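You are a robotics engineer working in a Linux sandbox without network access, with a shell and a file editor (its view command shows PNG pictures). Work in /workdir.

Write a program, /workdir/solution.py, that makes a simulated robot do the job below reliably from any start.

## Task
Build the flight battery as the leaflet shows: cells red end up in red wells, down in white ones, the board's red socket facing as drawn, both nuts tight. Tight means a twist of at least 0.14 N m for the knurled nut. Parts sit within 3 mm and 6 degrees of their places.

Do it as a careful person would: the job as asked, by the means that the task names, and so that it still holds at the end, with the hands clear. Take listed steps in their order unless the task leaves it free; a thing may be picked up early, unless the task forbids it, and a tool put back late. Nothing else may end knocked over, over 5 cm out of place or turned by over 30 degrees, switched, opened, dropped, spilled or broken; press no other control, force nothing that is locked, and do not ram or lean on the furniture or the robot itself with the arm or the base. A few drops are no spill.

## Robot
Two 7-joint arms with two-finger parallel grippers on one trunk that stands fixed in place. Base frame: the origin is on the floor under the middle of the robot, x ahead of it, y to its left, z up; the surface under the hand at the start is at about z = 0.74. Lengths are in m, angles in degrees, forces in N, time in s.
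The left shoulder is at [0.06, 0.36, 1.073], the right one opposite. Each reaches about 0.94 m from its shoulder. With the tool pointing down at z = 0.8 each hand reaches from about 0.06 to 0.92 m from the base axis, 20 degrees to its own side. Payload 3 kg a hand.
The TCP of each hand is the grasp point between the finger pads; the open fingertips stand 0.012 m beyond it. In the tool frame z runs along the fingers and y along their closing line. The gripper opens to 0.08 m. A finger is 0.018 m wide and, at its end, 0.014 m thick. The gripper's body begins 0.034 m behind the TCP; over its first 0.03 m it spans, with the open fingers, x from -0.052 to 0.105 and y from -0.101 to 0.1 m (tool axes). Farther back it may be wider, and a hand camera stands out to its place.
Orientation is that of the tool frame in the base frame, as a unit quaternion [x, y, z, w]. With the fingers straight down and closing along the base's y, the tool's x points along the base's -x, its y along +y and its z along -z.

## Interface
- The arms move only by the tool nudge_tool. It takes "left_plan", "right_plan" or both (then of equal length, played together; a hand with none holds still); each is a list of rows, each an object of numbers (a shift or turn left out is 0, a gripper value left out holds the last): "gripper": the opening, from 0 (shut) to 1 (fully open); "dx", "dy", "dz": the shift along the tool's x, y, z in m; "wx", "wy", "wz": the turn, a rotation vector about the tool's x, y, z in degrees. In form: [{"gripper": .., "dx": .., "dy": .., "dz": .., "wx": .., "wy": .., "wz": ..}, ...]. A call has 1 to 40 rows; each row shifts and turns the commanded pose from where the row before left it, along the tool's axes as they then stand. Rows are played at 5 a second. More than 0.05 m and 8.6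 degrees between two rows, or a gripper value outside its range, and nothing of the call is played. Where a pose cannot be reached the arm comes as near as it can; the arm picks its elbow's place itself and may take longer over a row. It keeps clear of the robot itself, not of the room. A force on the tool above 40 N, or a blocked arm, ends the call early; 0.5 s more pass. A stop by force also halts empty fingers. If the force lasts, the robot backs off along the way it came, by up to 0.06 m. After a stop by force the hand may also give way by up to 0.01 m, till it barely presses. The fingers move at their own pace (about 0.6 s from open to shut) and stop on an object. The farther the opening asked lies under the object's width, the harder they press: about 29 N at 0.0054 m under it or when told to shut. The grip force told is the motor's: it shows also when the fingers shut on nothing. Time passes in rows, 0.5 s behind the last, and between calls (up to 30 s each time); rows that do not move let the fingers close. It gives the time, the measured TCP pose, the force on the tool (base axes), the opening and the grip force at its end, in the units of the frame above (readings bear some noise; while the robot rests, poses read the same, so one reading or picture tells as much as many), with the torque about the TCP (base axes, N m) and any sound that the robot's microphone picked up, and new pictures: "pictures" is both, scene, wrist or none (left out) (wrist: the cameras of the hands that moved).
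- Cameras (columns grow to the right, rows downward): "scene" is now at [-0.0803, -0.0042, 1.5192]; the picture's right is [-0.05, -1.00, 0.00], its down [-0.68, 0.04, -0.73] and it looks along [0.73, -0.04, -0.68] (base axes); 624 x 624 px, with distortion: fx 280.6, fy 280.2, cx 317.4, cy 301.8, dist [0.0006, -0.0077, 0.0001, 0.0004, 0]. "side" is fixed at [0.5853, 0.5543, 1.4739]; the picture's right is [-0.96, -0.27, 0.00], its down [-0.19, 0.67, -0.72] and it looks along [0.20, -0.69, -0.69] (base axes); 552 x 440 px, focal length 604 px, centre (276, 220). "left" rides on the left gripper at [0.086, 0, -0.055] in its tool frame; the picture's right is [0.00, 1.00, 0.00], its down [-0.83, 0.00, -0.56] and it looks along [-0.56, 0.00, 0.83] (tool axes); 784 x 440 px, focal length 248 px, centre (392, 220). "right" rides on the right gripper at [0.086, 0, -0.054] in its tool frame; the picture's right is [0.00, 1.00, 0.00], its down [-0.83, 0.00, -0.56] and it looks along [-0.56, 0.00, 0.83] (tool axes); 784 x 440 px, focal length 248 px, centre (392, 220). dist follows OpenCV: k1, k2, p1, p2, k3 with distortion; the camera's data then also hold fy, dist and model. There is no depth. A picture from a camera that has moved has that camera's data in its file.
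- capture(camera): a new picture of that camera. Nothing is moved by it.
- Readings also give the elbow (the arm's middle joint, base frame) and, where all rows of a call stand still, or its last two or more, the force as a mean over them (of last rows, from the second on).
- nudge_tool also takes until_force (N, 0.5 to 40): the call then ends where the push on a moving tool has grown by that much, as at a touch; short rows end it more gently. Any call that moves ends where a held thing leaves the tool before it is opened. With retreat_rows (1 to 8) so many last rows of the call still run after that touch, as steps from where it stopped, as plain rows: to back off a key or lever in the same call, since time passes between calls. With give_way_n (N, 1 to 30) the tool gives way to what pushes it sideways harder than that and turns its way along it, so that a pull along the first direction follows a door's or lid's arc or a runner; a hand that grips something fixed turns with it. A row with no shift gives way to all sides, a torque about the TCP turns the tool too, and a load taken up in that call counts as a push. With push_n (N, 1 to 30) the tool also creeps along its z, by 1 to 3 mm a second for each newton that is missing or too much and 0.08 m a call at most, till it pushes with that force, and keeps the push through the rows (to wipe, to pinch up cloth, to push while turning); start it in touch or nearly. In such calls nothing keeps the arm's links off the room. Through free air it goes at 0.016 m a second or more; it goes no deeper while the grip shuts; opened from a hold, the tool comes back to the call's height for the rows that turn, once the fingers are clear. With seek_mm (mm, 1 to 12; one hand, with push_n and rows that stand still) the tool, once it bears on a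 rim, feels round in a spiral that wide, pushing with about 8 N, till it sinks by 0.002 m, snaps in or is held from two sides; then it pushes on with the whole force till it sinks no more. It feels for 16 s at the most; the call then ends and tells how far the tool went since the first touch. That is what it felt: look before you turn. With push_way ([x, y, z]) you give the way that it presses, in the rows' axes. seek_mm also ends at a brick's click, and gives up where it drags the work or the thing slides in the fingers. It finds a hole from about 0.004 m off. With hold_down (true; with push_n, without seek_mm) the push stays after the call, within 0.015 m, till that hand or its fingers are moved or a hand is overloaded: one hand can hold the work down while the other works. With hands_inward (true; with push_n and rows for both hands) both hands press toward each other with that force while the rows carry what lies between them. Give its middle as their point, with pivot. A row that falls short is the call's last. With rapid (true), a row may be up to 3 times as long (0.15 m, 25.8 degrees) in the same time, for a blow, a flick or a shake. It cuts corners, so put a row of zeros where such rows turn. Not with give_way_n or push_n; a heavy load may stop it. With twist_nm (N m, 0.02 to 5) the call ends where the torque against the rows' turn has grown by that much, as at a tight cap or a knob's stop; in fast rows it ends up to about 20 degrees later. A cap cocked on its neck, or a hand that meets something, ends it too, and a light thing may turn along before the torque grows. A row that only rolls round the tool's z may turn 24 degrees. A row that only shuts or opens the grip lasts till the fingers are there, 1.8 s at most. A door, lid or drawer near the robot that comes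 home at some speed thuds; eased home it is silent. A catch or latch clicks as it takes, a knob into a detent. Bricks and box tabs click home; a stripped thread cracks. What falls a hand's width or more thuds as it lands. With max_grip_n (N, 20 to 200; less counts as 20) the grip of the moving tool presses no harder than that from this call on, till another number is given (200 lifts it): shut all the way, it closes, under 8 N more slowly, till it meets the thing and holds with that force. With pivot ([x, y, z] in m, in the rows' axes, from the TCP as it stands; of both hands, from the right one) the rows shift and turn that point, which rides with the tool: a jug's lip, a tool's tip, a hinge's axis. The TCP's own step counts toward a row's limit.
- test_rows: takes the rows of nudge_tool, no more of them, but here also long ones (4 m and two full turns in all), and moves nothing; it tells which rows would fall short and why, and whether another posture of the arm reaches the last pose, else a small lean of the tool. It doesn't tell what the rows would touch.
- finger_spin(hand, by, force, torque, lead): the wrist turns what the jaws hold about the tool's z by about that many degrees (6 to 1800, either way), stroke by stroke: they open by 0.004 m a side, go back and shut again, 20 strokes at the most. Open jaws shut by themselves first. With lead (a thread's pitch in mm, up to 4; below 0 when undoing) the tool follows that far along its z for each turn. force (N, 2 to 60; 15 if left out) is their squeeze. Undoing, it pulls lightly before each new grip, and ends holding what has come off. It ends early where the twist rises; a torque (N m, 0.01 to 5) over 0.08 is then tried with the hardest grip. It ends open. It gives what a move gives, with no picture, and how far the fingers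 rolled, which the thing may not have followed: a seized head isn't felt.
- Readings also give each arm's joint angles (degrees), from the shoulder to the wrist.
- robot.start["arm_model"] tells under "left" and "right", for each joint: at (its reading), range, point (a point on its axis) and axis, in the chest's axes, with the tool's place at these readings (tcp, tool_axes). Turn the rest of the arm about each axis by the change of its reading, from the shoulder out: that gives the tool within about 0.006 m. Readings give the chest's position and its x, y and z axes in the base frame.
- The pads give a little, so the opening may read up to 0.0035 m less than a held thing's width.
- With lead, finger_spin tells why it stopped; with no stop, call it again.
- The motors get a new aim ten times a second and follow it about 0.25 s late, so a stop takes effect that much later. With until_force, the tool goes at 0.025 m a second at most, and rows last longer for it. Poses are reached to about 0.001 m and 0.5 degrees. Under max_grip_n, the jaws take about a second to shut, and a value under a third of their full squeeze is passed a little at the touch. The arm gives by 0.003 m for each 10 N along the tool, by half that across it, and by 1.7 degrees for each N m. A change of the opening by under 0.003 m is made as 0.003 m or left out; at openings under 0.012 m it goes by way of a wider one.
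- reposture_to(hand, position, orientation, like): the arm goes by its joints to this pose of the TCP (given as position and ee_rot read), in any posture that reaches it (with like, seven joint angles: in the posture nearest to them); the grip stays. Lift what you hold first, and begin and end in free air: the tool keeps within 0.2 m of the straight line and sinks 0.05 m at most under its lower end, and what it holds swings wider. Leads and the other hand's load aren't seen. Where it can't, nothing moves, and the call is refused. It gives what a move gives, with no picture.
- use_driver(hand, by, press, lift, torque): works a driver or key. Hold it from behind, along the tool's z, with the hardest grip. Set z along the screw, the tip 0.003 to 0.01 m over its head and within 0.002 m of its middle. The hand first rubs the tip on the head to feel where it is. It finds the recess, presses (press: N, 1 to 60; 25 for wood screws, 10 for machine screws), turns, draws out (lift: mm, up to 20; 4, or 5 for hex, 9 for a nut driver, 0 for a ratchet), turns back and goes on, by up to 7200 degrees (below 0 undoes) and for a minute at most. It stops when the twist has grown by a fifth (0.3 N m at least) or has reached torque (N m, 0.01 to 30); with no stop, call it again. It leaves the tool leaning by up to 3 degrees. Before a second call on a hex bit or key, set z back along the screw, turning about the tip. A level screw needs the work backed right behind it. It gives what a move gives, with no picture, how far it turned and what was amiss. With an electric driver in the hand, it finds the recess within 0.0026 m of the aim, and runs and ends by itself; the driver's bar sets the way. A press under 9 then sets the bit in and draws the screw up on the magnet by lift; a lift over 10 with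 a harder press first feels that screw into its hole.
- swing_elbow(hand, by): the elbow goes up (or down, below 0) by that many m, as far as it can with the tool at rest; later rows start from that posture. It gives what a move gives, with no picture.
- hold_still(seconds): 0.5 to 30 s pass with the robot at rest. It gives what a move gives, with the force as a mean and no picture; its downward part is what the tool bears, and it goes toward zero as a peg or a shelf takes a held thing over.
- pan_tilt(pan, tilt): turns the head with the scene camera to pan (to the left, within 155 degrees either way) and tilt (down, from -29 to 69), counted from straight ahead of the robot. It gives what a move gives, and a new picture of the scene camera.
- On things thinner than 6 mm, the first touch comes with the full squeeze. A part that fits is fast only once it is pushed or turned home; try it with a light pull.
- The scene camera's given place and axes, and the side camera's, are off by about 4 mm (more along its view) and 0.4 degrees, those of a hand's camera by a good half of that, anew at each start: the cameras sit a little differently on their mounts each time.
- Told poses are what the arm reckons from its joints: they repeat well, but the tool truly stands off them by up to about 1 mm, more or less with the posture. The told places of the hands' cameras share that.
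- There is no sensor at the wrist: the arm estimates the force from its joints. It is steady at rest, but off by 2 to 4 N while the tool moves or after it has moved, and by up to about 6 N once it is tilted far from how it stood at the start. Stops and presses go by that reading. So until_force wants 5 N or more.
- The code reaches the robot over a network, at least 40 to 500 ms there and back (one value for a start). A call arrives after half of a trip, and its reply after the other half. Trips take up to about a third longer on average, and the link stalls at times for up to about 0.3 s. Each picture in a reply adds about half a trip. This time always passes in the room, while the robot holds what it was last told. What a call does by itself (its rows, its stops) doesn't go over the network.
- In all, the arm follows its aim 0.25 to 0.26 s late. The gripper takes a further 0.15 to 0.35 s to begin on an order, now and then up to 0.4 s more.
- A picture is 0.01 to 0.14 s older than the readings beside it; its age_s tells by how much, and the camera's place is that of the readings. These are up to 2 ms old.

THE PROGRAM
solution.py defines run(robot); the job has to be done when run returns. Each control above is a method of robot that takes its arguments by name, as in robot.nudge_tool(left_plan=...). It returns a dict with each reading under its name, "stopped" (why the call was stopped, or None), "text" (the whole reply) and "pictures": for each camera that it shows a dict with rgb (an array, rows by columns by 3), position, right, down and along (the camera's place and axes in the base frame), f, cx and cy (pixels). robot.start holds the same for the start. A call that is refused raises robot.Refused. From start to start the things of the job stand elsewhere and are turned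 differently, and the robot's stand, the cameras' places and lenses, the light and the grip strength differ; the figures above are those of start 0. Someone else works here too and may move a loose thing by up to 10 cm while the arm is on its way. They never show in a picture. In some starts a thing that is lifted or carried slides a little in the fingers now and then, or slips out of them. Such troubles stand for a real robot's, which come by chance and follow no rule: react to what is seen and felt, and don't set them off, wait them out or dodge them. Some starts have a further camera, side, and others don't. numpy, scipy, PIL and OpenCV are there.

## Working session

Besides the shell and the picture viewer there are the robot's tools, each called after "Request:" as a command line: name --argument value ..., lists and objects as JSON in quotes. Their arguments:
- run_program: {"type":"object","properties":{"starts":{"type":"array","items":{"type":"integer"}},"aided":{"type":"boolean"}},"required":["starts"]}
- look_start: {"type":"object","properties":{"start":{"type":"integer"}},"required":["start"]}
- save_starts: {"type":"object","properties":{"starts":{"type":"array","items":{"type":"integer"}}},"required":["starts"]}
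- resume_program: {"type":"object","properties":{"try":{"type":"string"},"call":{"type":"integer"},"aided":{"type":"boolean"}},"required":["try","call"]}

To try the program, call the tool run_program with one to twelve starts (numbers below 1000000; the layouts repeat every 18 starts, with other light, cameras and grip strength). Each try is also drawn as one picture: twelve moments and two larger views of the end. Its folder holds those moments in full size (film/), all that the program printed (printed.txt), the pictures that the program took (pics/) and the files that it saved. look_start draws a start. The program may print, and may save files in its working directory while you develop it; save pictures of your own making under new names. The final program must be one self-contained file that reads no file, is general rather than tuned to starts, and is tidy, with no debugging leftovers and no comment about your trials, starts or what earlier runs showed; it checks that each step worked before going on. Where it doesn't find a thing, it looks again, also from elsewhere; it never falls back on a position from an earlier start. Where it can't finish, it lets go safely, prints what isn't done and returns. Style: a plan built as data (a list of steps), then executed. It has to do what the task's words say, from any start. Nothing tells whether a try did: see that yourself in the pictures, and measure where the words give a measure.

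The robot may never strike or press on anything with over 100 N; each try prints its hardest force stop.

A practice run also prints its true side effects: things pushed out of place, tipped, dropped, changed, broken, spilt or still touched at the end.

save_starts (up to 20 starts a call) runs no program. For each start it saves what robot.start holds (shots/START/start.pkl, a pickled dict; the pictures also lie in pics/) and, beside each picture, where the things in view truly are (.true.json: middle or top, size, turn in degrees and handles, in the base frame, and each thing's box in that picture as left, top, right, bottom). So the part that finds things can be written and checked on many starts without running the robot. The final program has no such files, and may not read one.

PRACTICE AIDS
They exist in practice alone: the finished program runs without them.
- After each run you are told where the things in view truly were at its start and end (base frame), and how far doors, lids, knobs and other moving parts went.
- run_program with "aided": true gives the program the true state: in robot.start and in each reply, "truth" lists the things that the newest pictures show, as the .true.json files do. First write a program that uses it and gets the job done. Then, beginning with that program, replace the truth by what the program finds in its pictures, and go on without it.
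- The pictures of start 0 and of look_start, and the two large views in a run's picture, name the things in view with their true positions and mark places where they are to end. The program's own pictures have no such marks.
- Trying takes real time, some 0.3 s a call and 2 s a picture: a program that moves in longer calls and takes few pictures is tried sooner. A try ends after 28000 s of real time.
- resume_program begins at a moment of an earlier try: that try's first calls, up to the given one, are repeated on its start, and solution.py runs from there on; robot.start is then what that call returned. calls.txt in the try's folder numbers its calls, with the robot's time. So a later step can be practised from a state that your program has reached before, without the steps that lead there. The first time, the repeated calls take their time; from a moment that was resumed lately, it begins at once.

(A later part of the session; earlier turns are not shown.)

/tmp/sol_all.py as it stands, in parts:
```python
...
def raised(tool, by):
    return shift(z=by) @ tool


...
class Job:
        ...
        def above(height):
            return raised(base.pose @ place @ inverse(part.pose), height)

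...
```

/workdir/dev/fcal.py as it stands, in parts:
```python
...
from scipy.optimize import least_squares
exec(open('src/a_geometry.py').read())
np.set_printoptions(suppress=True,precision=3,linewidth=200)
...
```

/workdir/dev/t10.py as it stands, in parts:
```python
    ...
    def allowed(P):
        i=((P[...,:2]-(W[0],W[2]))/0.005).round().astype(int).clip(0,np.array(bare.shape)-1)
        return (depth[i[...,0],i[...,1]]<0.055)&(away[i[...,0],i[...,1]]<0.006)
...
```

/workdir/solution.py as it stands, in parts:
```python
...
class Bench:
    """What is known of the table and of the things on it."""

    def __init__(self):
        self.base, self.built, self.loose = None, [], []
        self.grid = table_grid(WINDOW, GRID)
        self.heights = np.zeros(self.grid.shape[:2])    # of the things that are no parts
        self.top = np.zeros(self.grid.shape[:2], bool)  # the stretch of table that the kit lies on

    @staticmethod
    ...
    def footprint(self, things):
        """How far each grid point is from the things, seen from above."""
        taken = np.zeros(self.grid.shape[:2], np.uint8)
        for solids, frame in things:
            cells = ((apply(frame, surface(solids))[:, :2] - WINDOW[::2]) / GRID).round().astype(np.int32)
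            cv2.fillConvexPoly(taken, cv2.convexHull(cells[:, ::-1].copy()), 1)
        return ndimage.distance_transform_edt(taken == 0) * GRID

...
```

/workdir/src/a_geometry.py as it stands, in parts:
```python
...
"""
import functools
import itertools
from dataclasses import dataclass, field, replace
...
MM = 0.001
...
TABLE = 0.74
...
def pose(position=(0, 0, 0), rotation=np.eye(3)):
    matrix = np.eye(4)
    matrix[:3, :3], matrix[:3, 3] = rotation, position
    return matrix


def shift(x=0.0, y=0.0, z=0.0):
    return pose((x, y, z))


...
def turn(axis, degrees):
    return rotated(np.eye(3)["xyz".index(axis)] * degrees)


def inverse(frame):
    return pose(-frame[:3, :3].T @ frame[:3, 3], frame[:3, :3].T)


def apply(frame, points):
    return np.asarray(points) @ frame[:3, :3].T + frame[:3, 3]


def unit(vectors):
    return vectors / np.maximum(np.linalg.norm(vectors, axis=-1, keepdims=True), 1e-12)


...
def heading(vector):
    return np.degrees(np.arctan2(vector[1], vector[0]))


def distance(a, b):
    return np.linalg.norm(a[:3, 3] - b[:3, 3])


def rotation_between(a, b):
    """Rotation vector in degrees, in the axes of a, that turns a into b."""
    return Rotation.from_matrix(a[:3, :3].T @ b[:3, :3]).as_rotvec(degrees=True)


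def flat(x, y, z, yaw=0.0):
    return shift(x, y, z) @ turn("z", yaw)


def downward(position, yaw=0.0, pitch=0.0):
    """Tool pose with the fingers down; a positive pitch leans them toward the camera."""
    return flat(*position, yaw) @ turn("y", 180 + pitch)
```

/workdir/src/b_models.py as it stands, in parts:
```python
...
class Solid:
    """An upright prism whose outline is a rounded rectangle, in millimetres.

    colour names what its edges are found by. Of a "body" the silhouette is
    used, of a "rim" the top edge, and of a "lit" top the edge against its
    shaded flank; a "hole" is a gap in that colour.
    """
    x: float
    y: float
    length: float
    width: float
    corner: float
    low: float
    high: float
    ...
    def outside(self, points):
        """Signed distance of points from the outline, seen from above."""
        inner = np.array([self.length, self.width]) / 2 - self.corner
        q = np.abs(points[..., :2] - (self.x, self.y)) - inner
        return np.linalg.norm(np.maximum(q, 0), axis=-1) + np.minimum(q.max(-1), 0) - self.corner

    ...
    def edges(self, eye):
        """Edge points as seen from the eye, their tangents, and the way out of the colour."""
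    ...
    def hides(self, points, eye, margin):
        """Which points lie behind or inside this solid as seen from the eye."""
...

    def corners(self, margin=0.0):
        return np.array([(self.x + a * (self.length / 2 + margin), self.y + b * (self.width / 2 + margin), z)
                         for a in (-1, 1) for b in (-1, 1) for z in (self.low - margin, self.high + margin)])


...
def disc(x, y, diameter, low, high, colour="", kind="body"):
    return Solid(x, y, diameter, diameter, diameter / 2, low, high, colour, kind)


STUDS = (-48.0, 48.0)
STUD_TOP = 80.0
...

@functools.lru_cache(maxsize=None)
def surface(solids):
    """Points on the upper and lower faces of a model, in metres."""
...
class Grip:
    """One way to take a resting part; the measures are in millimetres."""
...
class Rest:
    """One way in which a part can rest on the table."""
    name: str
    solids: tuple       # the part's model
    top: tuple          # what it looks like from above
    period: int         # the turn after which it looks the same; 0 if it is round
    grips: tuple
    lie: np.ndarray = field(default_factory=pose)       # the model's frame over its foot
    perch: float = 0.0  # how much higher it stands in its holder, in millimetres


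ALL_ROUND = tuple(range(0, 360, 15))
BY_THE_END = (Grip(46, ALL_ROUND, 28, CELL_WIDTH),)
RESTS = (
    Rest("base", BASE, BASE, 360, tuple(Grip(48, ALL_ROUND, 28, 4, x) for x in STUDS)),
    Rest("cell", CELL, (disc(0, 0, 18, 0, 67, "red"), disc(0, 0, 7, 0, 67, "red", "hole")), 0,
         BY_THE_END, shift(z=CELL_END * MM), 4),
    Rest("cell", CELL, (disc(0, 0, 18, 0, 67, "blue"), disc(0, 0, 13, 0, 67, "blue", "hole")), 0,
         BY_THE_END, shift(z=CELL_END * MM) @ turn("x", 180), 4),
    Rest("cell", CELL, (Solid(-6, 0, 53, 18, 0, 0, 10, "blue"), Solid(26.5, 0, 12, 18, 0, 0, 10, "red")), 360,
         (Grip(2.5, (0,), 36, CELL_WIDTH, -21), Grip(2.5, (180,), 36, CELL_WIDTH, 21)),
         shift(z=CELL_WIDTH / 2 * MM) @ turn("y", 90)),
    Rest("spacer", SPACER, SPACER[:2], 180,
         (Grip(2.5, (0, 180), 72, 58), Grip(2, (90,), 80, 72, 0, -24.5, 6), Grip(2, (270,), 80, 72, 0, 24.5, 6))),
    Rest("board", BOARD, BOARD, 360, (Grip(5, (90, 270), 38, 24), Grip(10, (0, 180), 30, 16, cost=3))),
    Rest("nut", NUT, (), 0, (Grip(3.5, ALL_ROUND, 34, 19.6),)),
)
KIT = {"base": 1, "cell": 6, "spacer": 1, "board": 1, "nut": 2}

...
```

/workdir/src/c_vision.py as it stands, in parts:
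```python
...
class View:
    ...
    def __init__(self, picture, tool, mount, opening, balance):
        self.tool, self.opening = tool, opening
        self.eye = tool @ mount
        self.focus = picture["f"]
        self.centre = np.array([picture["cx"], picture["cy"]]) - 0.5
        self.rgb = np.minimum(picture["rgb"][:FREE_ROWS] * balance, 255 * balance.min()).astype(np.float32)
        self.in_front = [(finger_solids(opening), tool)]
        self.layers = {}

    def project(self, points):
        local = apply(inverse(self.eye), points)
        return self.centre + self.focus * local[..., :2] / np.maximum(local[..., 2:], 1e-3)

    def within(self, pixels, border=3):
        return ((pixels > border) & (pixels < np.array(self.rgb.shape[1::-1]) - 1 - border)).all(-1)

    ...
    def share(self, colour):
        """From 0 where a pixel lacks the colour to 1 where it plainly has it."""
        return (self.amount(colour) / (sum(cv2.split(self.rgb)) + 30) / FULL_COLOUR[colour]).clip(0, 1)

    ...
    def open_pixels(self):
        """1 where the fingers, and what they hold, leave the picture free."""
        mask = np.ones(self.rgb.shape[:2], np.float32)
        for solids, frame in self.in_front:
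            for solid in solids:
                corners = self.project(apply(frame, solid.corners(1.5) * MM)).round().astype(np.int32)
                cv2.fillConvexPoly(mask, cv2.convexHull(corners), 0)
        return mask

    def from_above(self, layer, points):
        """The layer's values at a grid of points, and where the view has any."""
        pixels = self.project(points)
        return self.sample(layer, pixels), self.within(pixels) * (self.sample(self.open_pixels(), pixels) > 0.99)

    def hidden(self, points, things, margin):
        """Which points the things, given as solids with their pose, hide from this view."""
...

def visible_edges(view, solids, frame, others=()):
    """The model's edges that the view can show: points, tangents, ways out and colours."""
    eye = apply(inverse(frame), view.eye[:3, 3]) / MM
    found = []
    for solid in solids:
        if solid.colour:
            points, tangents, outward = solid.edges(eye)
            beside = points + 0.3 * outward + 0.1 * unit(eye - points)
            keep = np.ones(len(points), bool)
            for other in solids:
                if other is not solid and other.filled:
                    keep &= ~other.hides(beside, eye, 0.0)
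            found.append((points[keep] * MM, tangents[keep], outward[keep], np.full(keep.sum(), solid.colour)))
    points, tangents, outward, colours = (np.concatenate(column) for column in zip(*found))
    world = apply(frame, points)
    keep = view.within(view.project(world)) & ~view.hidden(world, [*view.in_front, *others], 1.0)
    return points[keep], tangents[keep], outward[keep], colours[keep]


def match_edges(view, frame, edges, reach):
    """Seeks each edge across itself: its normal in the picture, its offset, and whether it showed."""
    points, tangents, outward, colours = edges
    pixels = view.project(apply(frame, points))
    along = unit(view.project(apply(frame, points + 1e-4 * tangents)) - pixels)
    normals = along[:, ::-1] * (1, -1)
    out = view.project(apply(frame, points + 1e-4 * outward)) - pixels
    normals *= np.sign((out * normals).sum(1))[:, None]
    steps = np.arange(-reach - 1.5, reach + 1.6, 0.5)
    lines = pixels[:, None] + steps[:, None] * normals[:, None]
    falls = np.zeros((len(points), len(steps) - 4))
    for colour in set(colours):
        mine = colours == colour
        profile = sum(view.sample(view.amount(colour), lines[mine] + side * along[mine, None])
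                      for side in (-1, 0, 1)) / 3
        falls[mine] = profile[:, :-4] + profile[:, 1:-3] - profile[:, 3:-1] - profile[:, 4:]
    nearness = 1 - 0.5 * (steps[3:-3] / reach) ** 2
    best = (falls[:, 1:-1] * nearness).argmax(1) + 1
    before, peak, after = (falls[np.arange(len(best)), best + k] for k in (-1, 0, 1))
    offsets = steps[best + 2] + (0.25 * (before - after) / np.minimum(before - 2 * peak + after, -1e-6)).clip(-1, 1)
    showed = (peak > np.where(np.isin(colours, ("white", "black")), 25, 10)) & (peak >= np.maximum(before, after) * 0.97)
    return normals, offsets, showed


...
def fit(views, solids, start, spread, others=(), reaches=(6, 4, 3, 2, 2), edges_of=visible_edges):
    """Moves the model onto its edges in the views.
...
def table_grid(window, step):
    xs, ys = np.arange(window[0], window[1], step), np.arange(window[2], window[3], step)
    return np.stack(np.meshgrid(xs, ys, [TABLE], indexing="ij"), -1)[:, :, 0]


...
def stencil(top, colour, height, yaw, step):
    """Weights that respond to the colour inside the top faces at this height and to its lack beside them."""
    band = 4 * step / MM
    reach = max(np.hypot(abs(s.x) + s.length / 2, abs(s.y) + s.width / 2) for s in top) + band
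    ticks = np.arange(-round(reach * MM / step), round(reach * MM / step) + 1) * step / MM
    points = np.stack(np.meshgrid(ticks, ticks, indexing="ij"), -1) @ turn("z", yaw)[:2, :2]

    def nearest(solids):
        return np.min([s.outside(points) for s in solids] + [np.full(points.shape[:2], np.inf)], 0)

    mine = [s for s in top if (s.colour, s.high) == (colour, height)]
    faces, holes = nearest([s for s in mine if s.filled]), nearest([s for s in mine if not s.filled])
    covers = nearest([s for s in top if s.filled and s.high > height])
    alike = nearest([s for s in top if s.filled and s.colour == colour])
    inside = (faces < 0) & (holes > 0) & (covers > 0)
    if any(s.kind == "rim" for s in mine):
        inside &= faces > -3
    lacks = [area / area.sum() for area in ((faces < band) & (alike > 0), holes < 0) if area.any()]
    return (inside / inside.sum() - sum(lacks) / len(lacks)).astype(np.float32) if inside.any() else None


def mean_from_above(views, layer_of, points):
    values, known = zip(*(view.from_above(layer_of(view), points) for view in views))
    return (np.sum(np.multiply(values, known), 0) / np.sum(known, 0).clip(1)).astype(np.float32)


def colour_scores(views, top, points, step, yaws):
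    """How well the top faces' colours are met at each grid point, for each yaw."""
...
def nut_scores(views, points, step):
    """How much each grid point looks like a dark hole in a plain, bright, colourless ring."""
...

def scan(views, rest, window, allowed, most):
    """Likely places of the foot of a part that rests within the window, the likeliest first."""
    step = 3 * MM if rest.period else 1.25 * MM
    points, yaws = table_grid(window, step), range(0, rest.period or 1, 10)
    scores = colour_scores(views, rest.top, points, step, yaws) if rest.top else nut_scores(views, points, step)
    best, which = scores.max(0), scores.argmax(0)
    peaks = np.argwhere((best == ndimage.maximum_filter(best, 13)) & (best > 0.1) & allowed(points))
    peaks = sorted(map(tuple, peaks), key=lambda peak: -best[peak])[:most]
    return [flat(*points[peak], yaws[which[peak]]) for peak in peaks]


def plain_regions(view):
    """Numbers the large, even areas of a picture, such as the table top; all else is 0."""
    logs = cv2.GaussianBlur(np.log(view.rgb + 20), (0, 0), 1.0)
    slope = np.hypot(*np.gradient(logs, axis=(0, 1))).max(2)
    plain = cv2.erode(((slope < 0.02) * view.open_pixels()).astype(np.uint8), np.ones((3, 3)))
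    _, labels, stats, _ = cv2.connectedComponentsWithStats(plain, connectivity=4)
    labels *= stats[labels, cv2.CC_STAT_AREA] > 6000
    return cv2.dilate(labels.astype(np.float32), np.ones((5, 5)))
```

```bash
cd /workdir; cp -r src /workdir/dev/src_v1; python3 - <<'E'
import re
def sub(path,a,b):
    s=open(path).read(); assert s.count(a)==1,(path,a,s.count(a)); open(path,'w').write(s.replace(a,b))
g='src/a_geometry.py'
sub(g,'''def flat(x, y, z, yaw=0.0):''','''def angle_between(a, b):
    return np.linalg.norm(rotation_between(a, b))


def flat(x, y, z, yaw=0.0):''')
sub(g,'''def downward(position''','''def raised(frame, by):
    return shift(z=by) @ frame


def lifted(frame, level):
    return raised(frame, max(level - frame[2, 3], 0))


def downward(position''')
m='src/b_models.py'
sub(m,'''    colour names what its edges are found by. Of a "body" the silhouette is
    used, of a "rim" the top edge, and of a "lit" top the edge against its
    shaded flank; a "hole" is a gap in that colour.''','''    colour names what its edges are found by. Of a "body" the silhouette is
    used, of a "plate" or a "ring" the top edge, and of a "lit" top the edge
    against its shaded flank; a "hole" is a gap in that colour.''')
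sub(m,'''    def corners(self, margin=0.0):''','''    def placed(self, frame):
        """The solid in another frame, in which it still stands upright and square."""
        x, y, z = np.round(apply(frame, (self.x * MM, self.y * MM, 0)) / MM, 1)
        low, high = sorted(z + np.sign(frame[2, 2]) * np.array([self.low, self.high]))
        return replace(self, x=x, y=y, low=low, high=high)

    def corners(self, margin=0.0):''')
s=open(m).read()
a=s.index('STUDS = '); b=s.index('@functools.lru_cache(maxsize=None)\ndef surface')
s=s[:a]+'''STUDS, STUD_TOP = (-48.0, 48.0), 80.0
WELLS = {(x, y): "red" if (x == 0) == (y > 0) else "white" for y in (-17.5, 17.5) for x in (-24.0, 0.0, 24.0)}
WELL_TOP, WELL_FLOOR = 22.6, 4.7
PLATE = 4.2             # the thickness of the base's plate and of the cell holder's
CELL_END, CELL_WIDTH = 32.5, 18.0
SPACER_SEAT, BOARD_SEAT = 60.0, 71.2
NUT_SEAT, THREAD_START, NUT_HEIGHT, NUT_WIDTH = 73.2, 77.5, 13.0, 19.7

BASE = (Solid(0, 0, 117.4, 73.4, 0, 0, PLATE, "green", "plate"), Solid(0, 0, 72, 58, 11, PLATE, 21),
        *(disc(x, y, 23.5, 21, WELL_TOP, colour, "ring") for (x, y), colour in WELLS.items()),
        *(disc(x, 0, 4, PLATE, STUD_TOP) for x in STUDS))
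CELL = (disc(0, 0, 18, -32, 20.4, "blue"), disc(0, 0, 18.2, 20.4, 31.5, "red"),
        disc(0, 0, 7.4, 32.1, 32.1, "red", "hole"), disc(0, 0, 14.5, -32.2, -32.2, "blue", "hole"))
SPACER = (Solid(0, 0, 71.8, 58, 9.5, 9.8, 11.4, "amber"), Solid(0, 0, 114, 20, 8.3, 9.8, 11.4, "amber"),
          *(disc(x, y, 24, 0.6, 9.8, "amber") for x, y in WELLS),
          *(disc(x, 0, 16, 0.3, 9.8, "amber") for x in STUDS),
          *(disc(x, y, 12.3, 11.4, 11.4, "amber", "hole") for x, y in WELLS),
          *(disc(x, 0, 5.3, 11.4, 11.4, "amber", "hole") for x in STUDS))
BOARD = (Solid(0, 0, 72, 57.6, 9.5, 0, 2, "green"), Solid(0, 0, 113.6, 19, 8, 0, 2, "green"),
         Solid(0, 0, 24.6, 16, 0, 2, 16.5, "amber"), Solid(0, -25.6, 19.8, 5.4, 0, 2, 8.1, "red"),
         *(disc(x, y, 6.8, 2.3, 2.3, "green", "hole") for x, y in WELLS),
         *(disc(x, 0, 5.3, 2, 2, "green", "hole") for x in STUDS))
NUT = (disc(0, 0, NUT_WIDTH, 0, NUT_HEIGHT, "white", "lit"), disc(0, 0, 4.5, 0, NUT_HEIGHT, "white", "hole"))
SLEEVE = (disc(0, 0, 24, 0, 12),)     # one of the cell holder's, above its plate


'''+s[b:]
a=s.index('    lie: np.ndarray'); b=s.index('KIT = ')
s=s[:a]+'''    lie: np.ndarray = field(default_factory=pose)   # the model's frame over its foot


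ALL_ROUND = tuple(range(0, 360, 15))
BY_THE_TOP = (Grip(46, ALL_ROUND, 28, CELL_WIDTH),)
BY_AN_END = tuple(Grip(tips, (yaw,), opening, CELL_WIDTH, x, 0, cost) for yaw, x in ((0, -21), (180, 21))
                  for tips, opening, cost in ((2.5, 36, 0), (6, 27, 4)))
RESTS = (
    Rest("base", BASE, BASE, 360, tuple(Grip(48, ALL_ROUND, 28, 4, x) for x in STUDS)),
    Rest("cell", CELL, (disc(0, 0, 18, 0, 65, "red"), disc(0, 0, 7, 0, 65, "red", "hole")), 0,
         BY_THE_TOP, shift(z=CELL_END * MM)),
    Rest("cell", CELL, (disc(0, 0, 18, 0, 65, "blue"), disc(0, 0, 13, 0, 65, "blue", "hole")), 0,
         BY_THE_TOP, shift(z=CELL_END * MM) @ turn("x", 180)),
    Rest("cell", CELL, (Solid(-6, 0, 53, 18, 0, 0, 10, "blue"), Solid(26.5, 0, 12, 18, 0, 0, 10, "red")), 360,
         BY_AN_END, shift(z=CELL_WIDTH / 2 * MM) @ turn("y", 90)),
    Rest("spacer", SPACER, SPACER[:2], 180,
         (Grip(2.5, (0, 180), 72, 58), Grip(2, (90,), 80, 72, 0, -24.5, 6), Grip(2, (270,), 80, 72, 0, 24.5, 6))),
    Rest("board", BOARD, BOARD[:4], 360, (Grip(5, (90, 270), 38, 24), Grip(10, (0, 180), 30, 16, cost=3))),
    Rest("nut", NUT, (), 0, (Grip(3.5, ALL_ROUND, 34, NUT_WIDTH),)),
)
'''+s[b:]
open(m,'w').write(s)

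v='src/c_vision.py'
s=open(v).read()
a=s.index('def visible_edges'); b=s.index('def match_edges')
s=s[:a]+'''def visible_edges(view, solids, frame, others=()):
    """The model's edges that the view can show: points, tangents, ways out and colours."""
    eye = apply(inverse(frame), view.eye[:3, 3]) / MM
    found = {number: solid.edges(eye) for number, solid in enumerate(solids) if solid.colour}
    points, tangents, outward = (np.vstack(column) for column in zip(*found.values()))
    owners = np.repeat(list(found), [len(edges[0]) for edges in found.values()])
    colours, filled = (np.array(column)[owners] for column in zip(*((s.colour, s.filled) for s in solids)))
    world, toward = apply(frame, points * MM), unit(eye - points)
    keep = view.within(view.project(world)) & ~view.hidden(world, [*view.in_front, *others], 1.0)
    for number, solid in enumerate(solids):
        if solid.filled:
            # An edge is lost behind any solid, and also in front of one of its own colour.
            depth = np.where(filled & (colours == solid.colour), -150, 0.1)
            beside = points + 0.3 * outward + depth[:, None] * toward
            keep[keep] = (owners[keep] == number) | ~solid.hides(beside[keep], eye, 0.0)
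    return points[keep] * MM, tangents[keep], outward[keep], colours[keep]


'''+s[b:]
s=s.replace('s.kind == "rim"','s.kind == "ring"')
s=s.replace('''    return (inside / inside.sum() - sum(lacks) / len(lacks)).astype(np.float32) if inside.any() else None
''','''    if inside.sum() * (step / MM) ** 2 < 70:
        return None
    return (inside / inside.sum() - sum(lacks) / len(lacks)).astype(np.float32)
''')
a=s.index('def scan('); b=s.index('def plain_regions')
s=s[:a]+'''def scan(views, rest, window, allowed, most, level=0.0):
    """Likely feet of a part that rests in the window, this high over the table; the likeliest first."""
    step = 3 * MM if rest.period else 1.25 * MM
    points, yaws = table_grid(window, step) + (0, 0, level), range(0, rest.period or 1, 10)
    scores = colour_scores(views, rest.top, points, step, yaws) if rest.top else nut_scores(views, points, step)
    best, which = scores.max(0), scores.argmax(0)
    return [flat(*points[peak], yaws[which[peak]]) for peak in peaks(best * allowed(points), most)]


def peaks(scores, most):
    found = np.argwhere((scores == ndimage.maximum_filter(scores, 13)) & (scores > 0.1))
    return sorted(map(tuple, found), key=lambda peak: -scores[peak])[:most]


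def leaning_cells(views, window, allowed, most):
    """Likely poses of cells that lean any way at all: a red cap with blue next to it."""
    def colour_at(colour, points):
        return mean_from_above(views, lambda view: view.share(colour), points)

    grid = table_grid(window, 3 * MM)
    points = np.array([grid + (0, 0, height * MM) for height in range(9, 100, 5)])
    red = ndimage.uniform_filter([colour_at("red", layer) * allowed(grid) for layer in points], 3)
    turns = [turn("z", yaw) @ turn("y", tilt) for yaw in range(0, 360, 8) for tilt in range(2, 180, 8)]
    poses = []
    for peak in peaks(red, most):
        bodies = points[peak] - np.array([np.outer((15, 27, 39, 51), way[:3, 2]) for way in turns]) * MM
        blue = colour_at("blue", bodies).mean(1) * (bodies[:, -1, 2] > TABLE + 4 * MM)
        if blue.max() > 0.5:
            poses.append(pose(points[peak]) @ turns[blue.argmax()] @ shift(z=-26 * MM))
    return poses


'''+s[b:]
open(v,'w').write(s)
E
cat > src/d_bench.py <<'E'


# ------------------------------------------------------------------- bench

WINDOW, GRID = (0.40, 1.14, -0.62, 0.54), 0.005
HEAP_HEIGHT, LEAFLET_HEIGHT, LEAFLET_SLOPE = 0.016, 0.27, 2.75
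SEEN, WELL_SEEN = 0.45, 0.65        # qualities of a fit
FAR_REACHES, NEAR_REACHES = (6, 4, 3, 2, 2), (9, 6, 4, 2, 2)


@dataclass(eq=False)
class Part:
    rest: Rest
    pose: np.ndarray        # in the base frame, or in the tool's while it is held
    quality: float = 1.0    # how well it was seen
    askew: bool = False     # whether it leans on something

    @property
    def name(self):
        return self.rest.name

    @property
    def solids(self):
        return self.rest.solids

    @property
    def foot(self):
        return self.pose @ inverse(self.rest.lie)


def nearest_rest(name, frame):
    """The rest that a part in this pose comes nearest to, and the pose rolled to suit it if the part is round."""
    if name in ("cell", "nut"):
        axis = frame[:3, 2]
        frame = flat(*frame[:3, 3], heading(axis)) @ turn("y", np.degrees(np.arccos(axis[2].clip(-1, 1))))
    return max((rest for rest in RESTS if rest.name == name), key=lambda rest: frame[2, :3] @ rest.lie[2, :3]), frame


def sighting(views, guess, others, reaches):
    """A part as the views nearest to it show it, if it is about where it is guessed to be."""
    upright = np.abs(guess.rest.lie[2, :3])
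    spread = (4, 4, 4, 6, 6, 6) if guess.askew else (*(4 - 3.7 * upright), *(0.01 + 6 * upright))
    facing = [view for view in views if view.within(view.project(guess.pose[:3, 3]))]
    fits = sorted((fit([view], guess.solids, guess.pose, spread, others, reaches)
                   for view in sorted(facing, key=lambda view: distance(view.eye, guess.pose))[:3]),
                  key=lambda result: -result.quality)
    if not fits:
        return replace(guess, quality=0.0)
    seen = replace(guess, pose=fits[0].pose, quality=np.mean([result.quality for result in fits[:2]]))
    if seen.askew:
        seen.rest, seen.pose = nearest_rest(seen.name, seen.pose)
        seen.quality -= 0.1     # the freer fit has to be plainly the better one
    return seen


def best_of(parts):
    return max(parts, key=lambda part: part.quality)


class Bench:
    """What is known of the table and of the things on it."""

    def __init__(self):
        self.parts = []         # all that rest on the table, the pack among them
        self.pack = None        # the base, with all that is built onto it
        self.built = {}         # what each filled seat adds to the pack's model
        self.grid = table_grid(WINDOW, GRID)
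        self.heights = np.zeros(self.grid.shape[:2])    # of the things that are no parts
        self.top = np.ones(self.grid.shape[:2], bool)   # the stretch of table that the kit lies on
        self.sleeves = []
        self.mapped = False

    @staticmethod
    def at(layer, points):
        index = ((points[..., :2] - WINDOW[::2]) / GRID).round().astype(int).clip(0, np.array(layer.shape) - 1)
        return layer[index[..., 0], index[..., 1]]

    def named(self, name):
        return [part for part in self.parts if part.name == name]

    def wanted(self, name):
        """How many such parts are not built in yet."""
        return KIT[name] - sum(seat.name == name for seat in self.built)

    def missing(self):
        return [name for name in KIT if len(self.named(name)) < self.wanted(name)]

    def fill(self, seat, solids):
        """Notes what a seat holds; with no solids, that it is empty."""
        self.built = {each: model for each, model in {**self.built, seat: solids}.items() if model}
        solids = sum(self.built.values(), BASE)
        self.pack.rest = replace(self.pack.rest, solids=solids, top=solids)

    def things(self, *but):
        """The models of the resting parts with their poses."""
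        return [(part.solids, part.pose) for part in self.parts if part not in but]

    def obstacles(self, *but):
        """Points on the resting parts and on all that is no part."""
        heaps = (self.grid + self.heights[..., None] * (0, 0, 1))[::2, ::2][self.heights[::2, ::2] > 0]
        things = self.things(*but) + [(SLEEVE, foot) for foot in self.sleeves]
        return np.vstack([heaps, *(apply(frame, surface(solids)) for solids, frame in things)])

    def footprint(self, things):
        """How far each grid point is from the things, seen from above."""
        taken = np.zeros(self.grid.shape[:2], np.uint8)
        for solids, frame in things:
            cells = ((apply(frame, surface(solids))[:, :2] - WINDOW[::2]) / GRID).round().astype(np.int32)
            cv2.fillConvexPoly(taken, cv2.convexHull(cells[:, ::-1].copy()), 1)
        return ndimage.distance_transform_edt(taken == 0) * GRID if things else np.ones(taken.shape)

    def free_space(self, *but):
        """How far each grid point is from the parts, from all that is no part and from the table's edge."""
        return np.minimum(self.footprint(self.things(*but)),
                          GRID * ndimage.distance_transform_edt(self.top & (self.heights == 0)))

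    def on_pack(self, frame):
        local = apply(inverse(self.pack.pose), frame[:3, 3]) / MM
        return self.pack in self.parts and BASE[0].outside(local) < 0

    def resting(self, rest, foot):
        """A part that rests flat at this place, on the table or on the plate that is there."""
        if rest.name == "base" or not self.mapped:
            on_plate = rest.name == "cell"
        else:
            on_plate = self.at(self.heights, foot[:3, 3]) > 0 or self.on_pack(foot)
        return Part(rest, flat(*foot[:2, 3], TABLE + on_plate * PLATE * MM, heading(foot[:3, 0])) @ rest.lie)

    def look_for(self, part, view):
        """A resting part as a close view shows it: near its place, else leaning there, else farther off."""
        others = self.things(part)
        guess = part if part.askew else self.resting(part.rest, part.foot)
        seen = sighting([view], guess, others, NEAR_REACHES)
        if seen.quality < WELL_SEEN:
            seen = best_of([seen] + [sighting([view], replace(guess, pose=by @ guess.pose), others, NEAR_REACHES)
                                     for by in (shift(5 * MM), shift(-5 * MM), shift(y=5 * MM), shift(y=-5 * MM))])
        if seen.quality < WELL_SEEN and part is not self.pack:
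            seen = best_of([seen, sighting([view], replace(seen, askew=True), others, NEAR_REACHES)])
        if seen.quality < WELL_SEEN and part is self.pack:
            window = np.repeat(part.pose[:2, 3], 2) + (-0.18, 0.18, -0.18, 0.18)
            seen = best_of([seen] + [sighting([view], self.resting(part.rest, foot), others, NEAR_REACHES)
                                     for foot in scan([view], part.rest, window, lambda points: True, 2)])
        return seen

    def read(self, views):
        """Finds the parts anew, and maps the table unless that is done."""
        regions = [plain_regions(view) for view in views]
        bare, seen = np.any([(known * plain > 0.5, known > 0) for plain, known in (
            view.from_above(np.sign(numbers), self.grid) for view, numbers in zip(views, regions))], 0)
        likely = (ndimage.distance_transform_edt(~bare) * GRID < 0.055) & ndimage.binary_dilation(~bare)
        if self.mapped:
            likely = self.heights < 0.04
        self.parts = []
        for name in KIT:
            self.parts += self.find(views, name, likely)
            if not self.parts:
                return
            self.pack = self.parts[0]
        if not self.mapped:
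            self.map_table(views, regions, seen & ~bare)

    def find(self, views, name, likely):
        """The parts of this name: those that rest flat and, if they are too few, those that lean or lie higher."""
        wanted, others = self.wanted(name), self.things(*self.parts[1:])
        rests = [self.pack.rest] if name == "base" and self.pack else [rest for rest in RESTS if rest.name == name]
        beside_pack = likely & (self.footprint(others) > 0)
        guesses = [self.resting(rest, foot) for rest in rests if wanted for foot in scan(
            views, rest, WINDOW, functools.partial(self.at, beside_pack), wanted + 2, (name == "cell") * 2 * MM)]
        found = self.distinct([sighting(views, guess, others, FAR_REACHES) for guess in guesses])
        if self.mapped and name != "base" and sum(part.quality > WELL_SEEN for part in found) < wanted:
            guesses = self.strays(views, rests[0], functools.partial(self.at, likely & self.top), wanted + 3)
            found = self.distinct(found + [sighting(views, guess, others, NEAR_REACHES) for guess in guesses])
        return found[:wanted]

    def strays(self, views, rest, allowed, most):
        """Guesses at parts that have fallen onto other things."""
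        masked = [view.behind(self.things(*self.parts[1:])) for view in views]
        if rest.name == "cell":
            return [Part(*nearest_rest("cell", frame), askew=True)
                    for frame in leaning_cells(masked, WINDOW, allowed, most)]
        return [Part(rest, foot, askew=True) for level in (5, 12, 22, 45, 73)
                for foot in scan(views, rest, WINDOW, allowed, 2, level * MM)]

    @staticmethod
    def distinct(parts):
        kept = []
        for part in sorted(parts, key=lambda part: -part.quality):
            if part.quality > SEEN and all(distance(part.pose, rival.pose) > 0.017 for rival in kept):
                kept.append(part)
        return kept

    def map_table(self, views, regions, covered):
        """Takes what covers the table for the holder if cells stand on it, else for a heap as steep as a leaflet."""
        ring = apply(self.pack.pose, [turn("z", yaw)[:3, 0] * 0.09 for yaw in range(0, 360, 2)])
        votes = np.zeros(self.grid.shape[:2])
        for view, numbers in zip(views, regions):
            around, known = view.from_above(numbers, ring[None])
            around = around[(known > 0) & (around > 0)].round().astype(int)
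            if len(around):
                table = (numbers == np.bincount(around).argmax()).astype(np.float32)
                votes += np.prod(view.from_above(table, self.grid), 0)
        top = np.zeros(votes.shape, np.uint8)
        cv2.fillConvexPoly(top, cv2.convexHull(cv2.findNonZero((votes > 1.5).astype(np.uint8))), 1)
        self.top, cells = top > 0, self.named("cell")
        self.sleeves = [cell.foot for cell in cells]
        from_cells = self.footprint([(cell.solids, cell.pose) for cell in cells])
        covered = ndimage.binary_opening(covered & (self.footprint(self.things(*cells)) > 0.012), np.ones((6, 6)))
        heaps = covered & (from_cells > 0.03)
        slopes = LEAFLET_SLOPE * GRID * (ndimage.distance_transform_edt(heaps) - 1)
        holder = (from_cells < 0.016) * PLATE * MM
        self.heights = np.where(heaps, slopes.clip(HEAP_HEIGHT, LEAFLET_HEIGHT), holder)
E
python3 - <<'E'
def sub(path,a,b):
    s=open(path).read(); assert s.count(a)==1,(path,a,s.count(a)); open(path,'w').write(s.replace(a,b))
sub('/workdir/src/c_vision.py','''    def project(self, points):''','''    def behind(self, things):
        """The same view with these things, given as solids with their pose, standing in front of all else."""
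        view = copy.copy(self)
        view.in_front, view.mask = self.in_front + things, None
        return view

    def project(self, points):''')
sub('/workdir/src/c_vision.py','''        self.layers = {}
''','''        self.layers, self.mask = {}, None
''')
sub('/workdir/src/c_vision.py','''        mask = np.ones(self.rgb.shape[:2], np.float32)
        for solids, frame in self.in_front:
            for solid in solids:
                corners = self.project(apply(frame, solid.corners(1.5) * MM)).round().astype(np.int32)
                cv2.fillConvexPoly(mask, cv2.convexHull(corners), 0)
        return mask
''','''        if self.mask is None:
            self.mask = np.ones(self.rgb.shape[:2], np.float32)
            for solids, frame in self.in_front:
                for solid in solids:
                    corners = self.project(apply(frame, solid.corners(1.5) * MM)).round().astype(np.int32)
                    cv2.fillConvexPoly(self.mask, cv2.convexHull(corners), 0)
        return self.mask
''')
sub('/workdir/src/a_geometry.py','import functools\n','import copy\nimport functools\n')
E
cd dev; cat t13.py; cat t14.py
```

```text
from lib import *
import time
NAME={'base':'pack base','spacer':'cell spacer','board':'contact board','nut':'knurled nut','cell':'flight cell'}
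def rebalance(V):
    P=table_grid((0.58,0.82,-0.3,0.2),0.01)
    for v in V:
        c,k=v.from_above(v.rgb,P); g=np.median(c[k>0],0); v.rgb=v.rgb*(g.mean()/g).astype(np.float32)
def picture(b,k=2):
    im=np.dstack([(np.sqrt(b.heights/0.27)*255),b.top*90,(b.footprint(b.things())==0)*255]).astype(np.uint8)
    return cv2.resize(im[::-1,::-1],None,fx=k,fy=k,interpolation=cv2.INTER_NEAREST)
if __name__=='__main__':
  ims=[]
  for s in range(18):
    a,V,T=survey_views(s); rebalance(V); t=time.time(); b=Bench(); b.read(V)
    print(s,'%.1fs'%(time.time()-t),b.missing(),' '.join('%s%d %.2f'%(p.name[:2],RESTS.index(p.rest),p.quality)+(' [%.0f]'%(1000*min(np.linalg.norm(p.pose[:2,3]-t['centre'][:2]) for t in T if t['name']==NAME[p.name])) if T else '') for p in [b.base]+b.loose))
    ims.append(picture(b)); pickle.dump(([(RESTS.index(p.rest),p.pose) for p in [b.base]+b.loose],b.heights,b.top),open(f'/tmp/bench{s}.pkl','wb'))
  sheet(ims,W=1860)
from lib import *
import time
def load(s):
    P,H,top=pickle.load(open(f'/tmp/bench{s}.pkl','rb')); b=Bench(); P=[Part(RESTS[i],p) for i,p in P]
    b.base,b.loose,b.heights,b.top=P[0],P[1:],H,top
    return b
def gs(g): return 'NONE' if g is None else '%s%d%s'%(g.hand[0],g.pitch,'!' if g.grip.cost else '')
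SEATS=[Seat('cell',shift(x*MM,y*MM,(WELL_FLOOR+CELL_END)*MM)@turn('x',0 if c=='red' else 180)) for want in ('red','white') for (x,y),c in WELLS.items() if c==want]
SEATS+=[Seat('spacer',shift(z=0.06)),Seat('board',shift(z=0.071),(0,))]+[Seat('nut',shift(x*MM,0,0.0775),(0,90,180,270)) for x in STUDS]
if __name__=='__main__':
  for s in range(18):
    b=load(s); t=time.time(); pack=work_spot(b); c=0; t1=time.time()-t
    out='%d spot %.3f %.3f %.0f cost %.1f %.1fs '%(s,*pack[:2,3],heading(pack[:3,0]),c,t1)
    if pack is not b.base.pose: out+=gs(best_grasp(b,[b.base],pack,(0,180)))
    else: out+='stay'
    b.base.pose=pack; t=time.time()
    for seat in SEATS:
        parts=[p for p in b.loose if p.name==seat.name]
        g=best_grasp(b,parts,pack@seat.place,seat.turns); out+=' | '+gs(g)
        p=g.part if g else parts[0]
        if g and p.name=='cell': out+='*'*handovers_needed(g.in_hand,seat.place)
        if g and p.name=='cell' and handovers_needed(g.in_hand,seat.place): H=handover_poses(b,g.hand,g.in_hand); out+=str(H and H[1][:2,3])
        b.loose.remove(p); b.built.append(Part(p.rest,seat.place))
    print(out,'%.0fs'%(time.time()-t))
```

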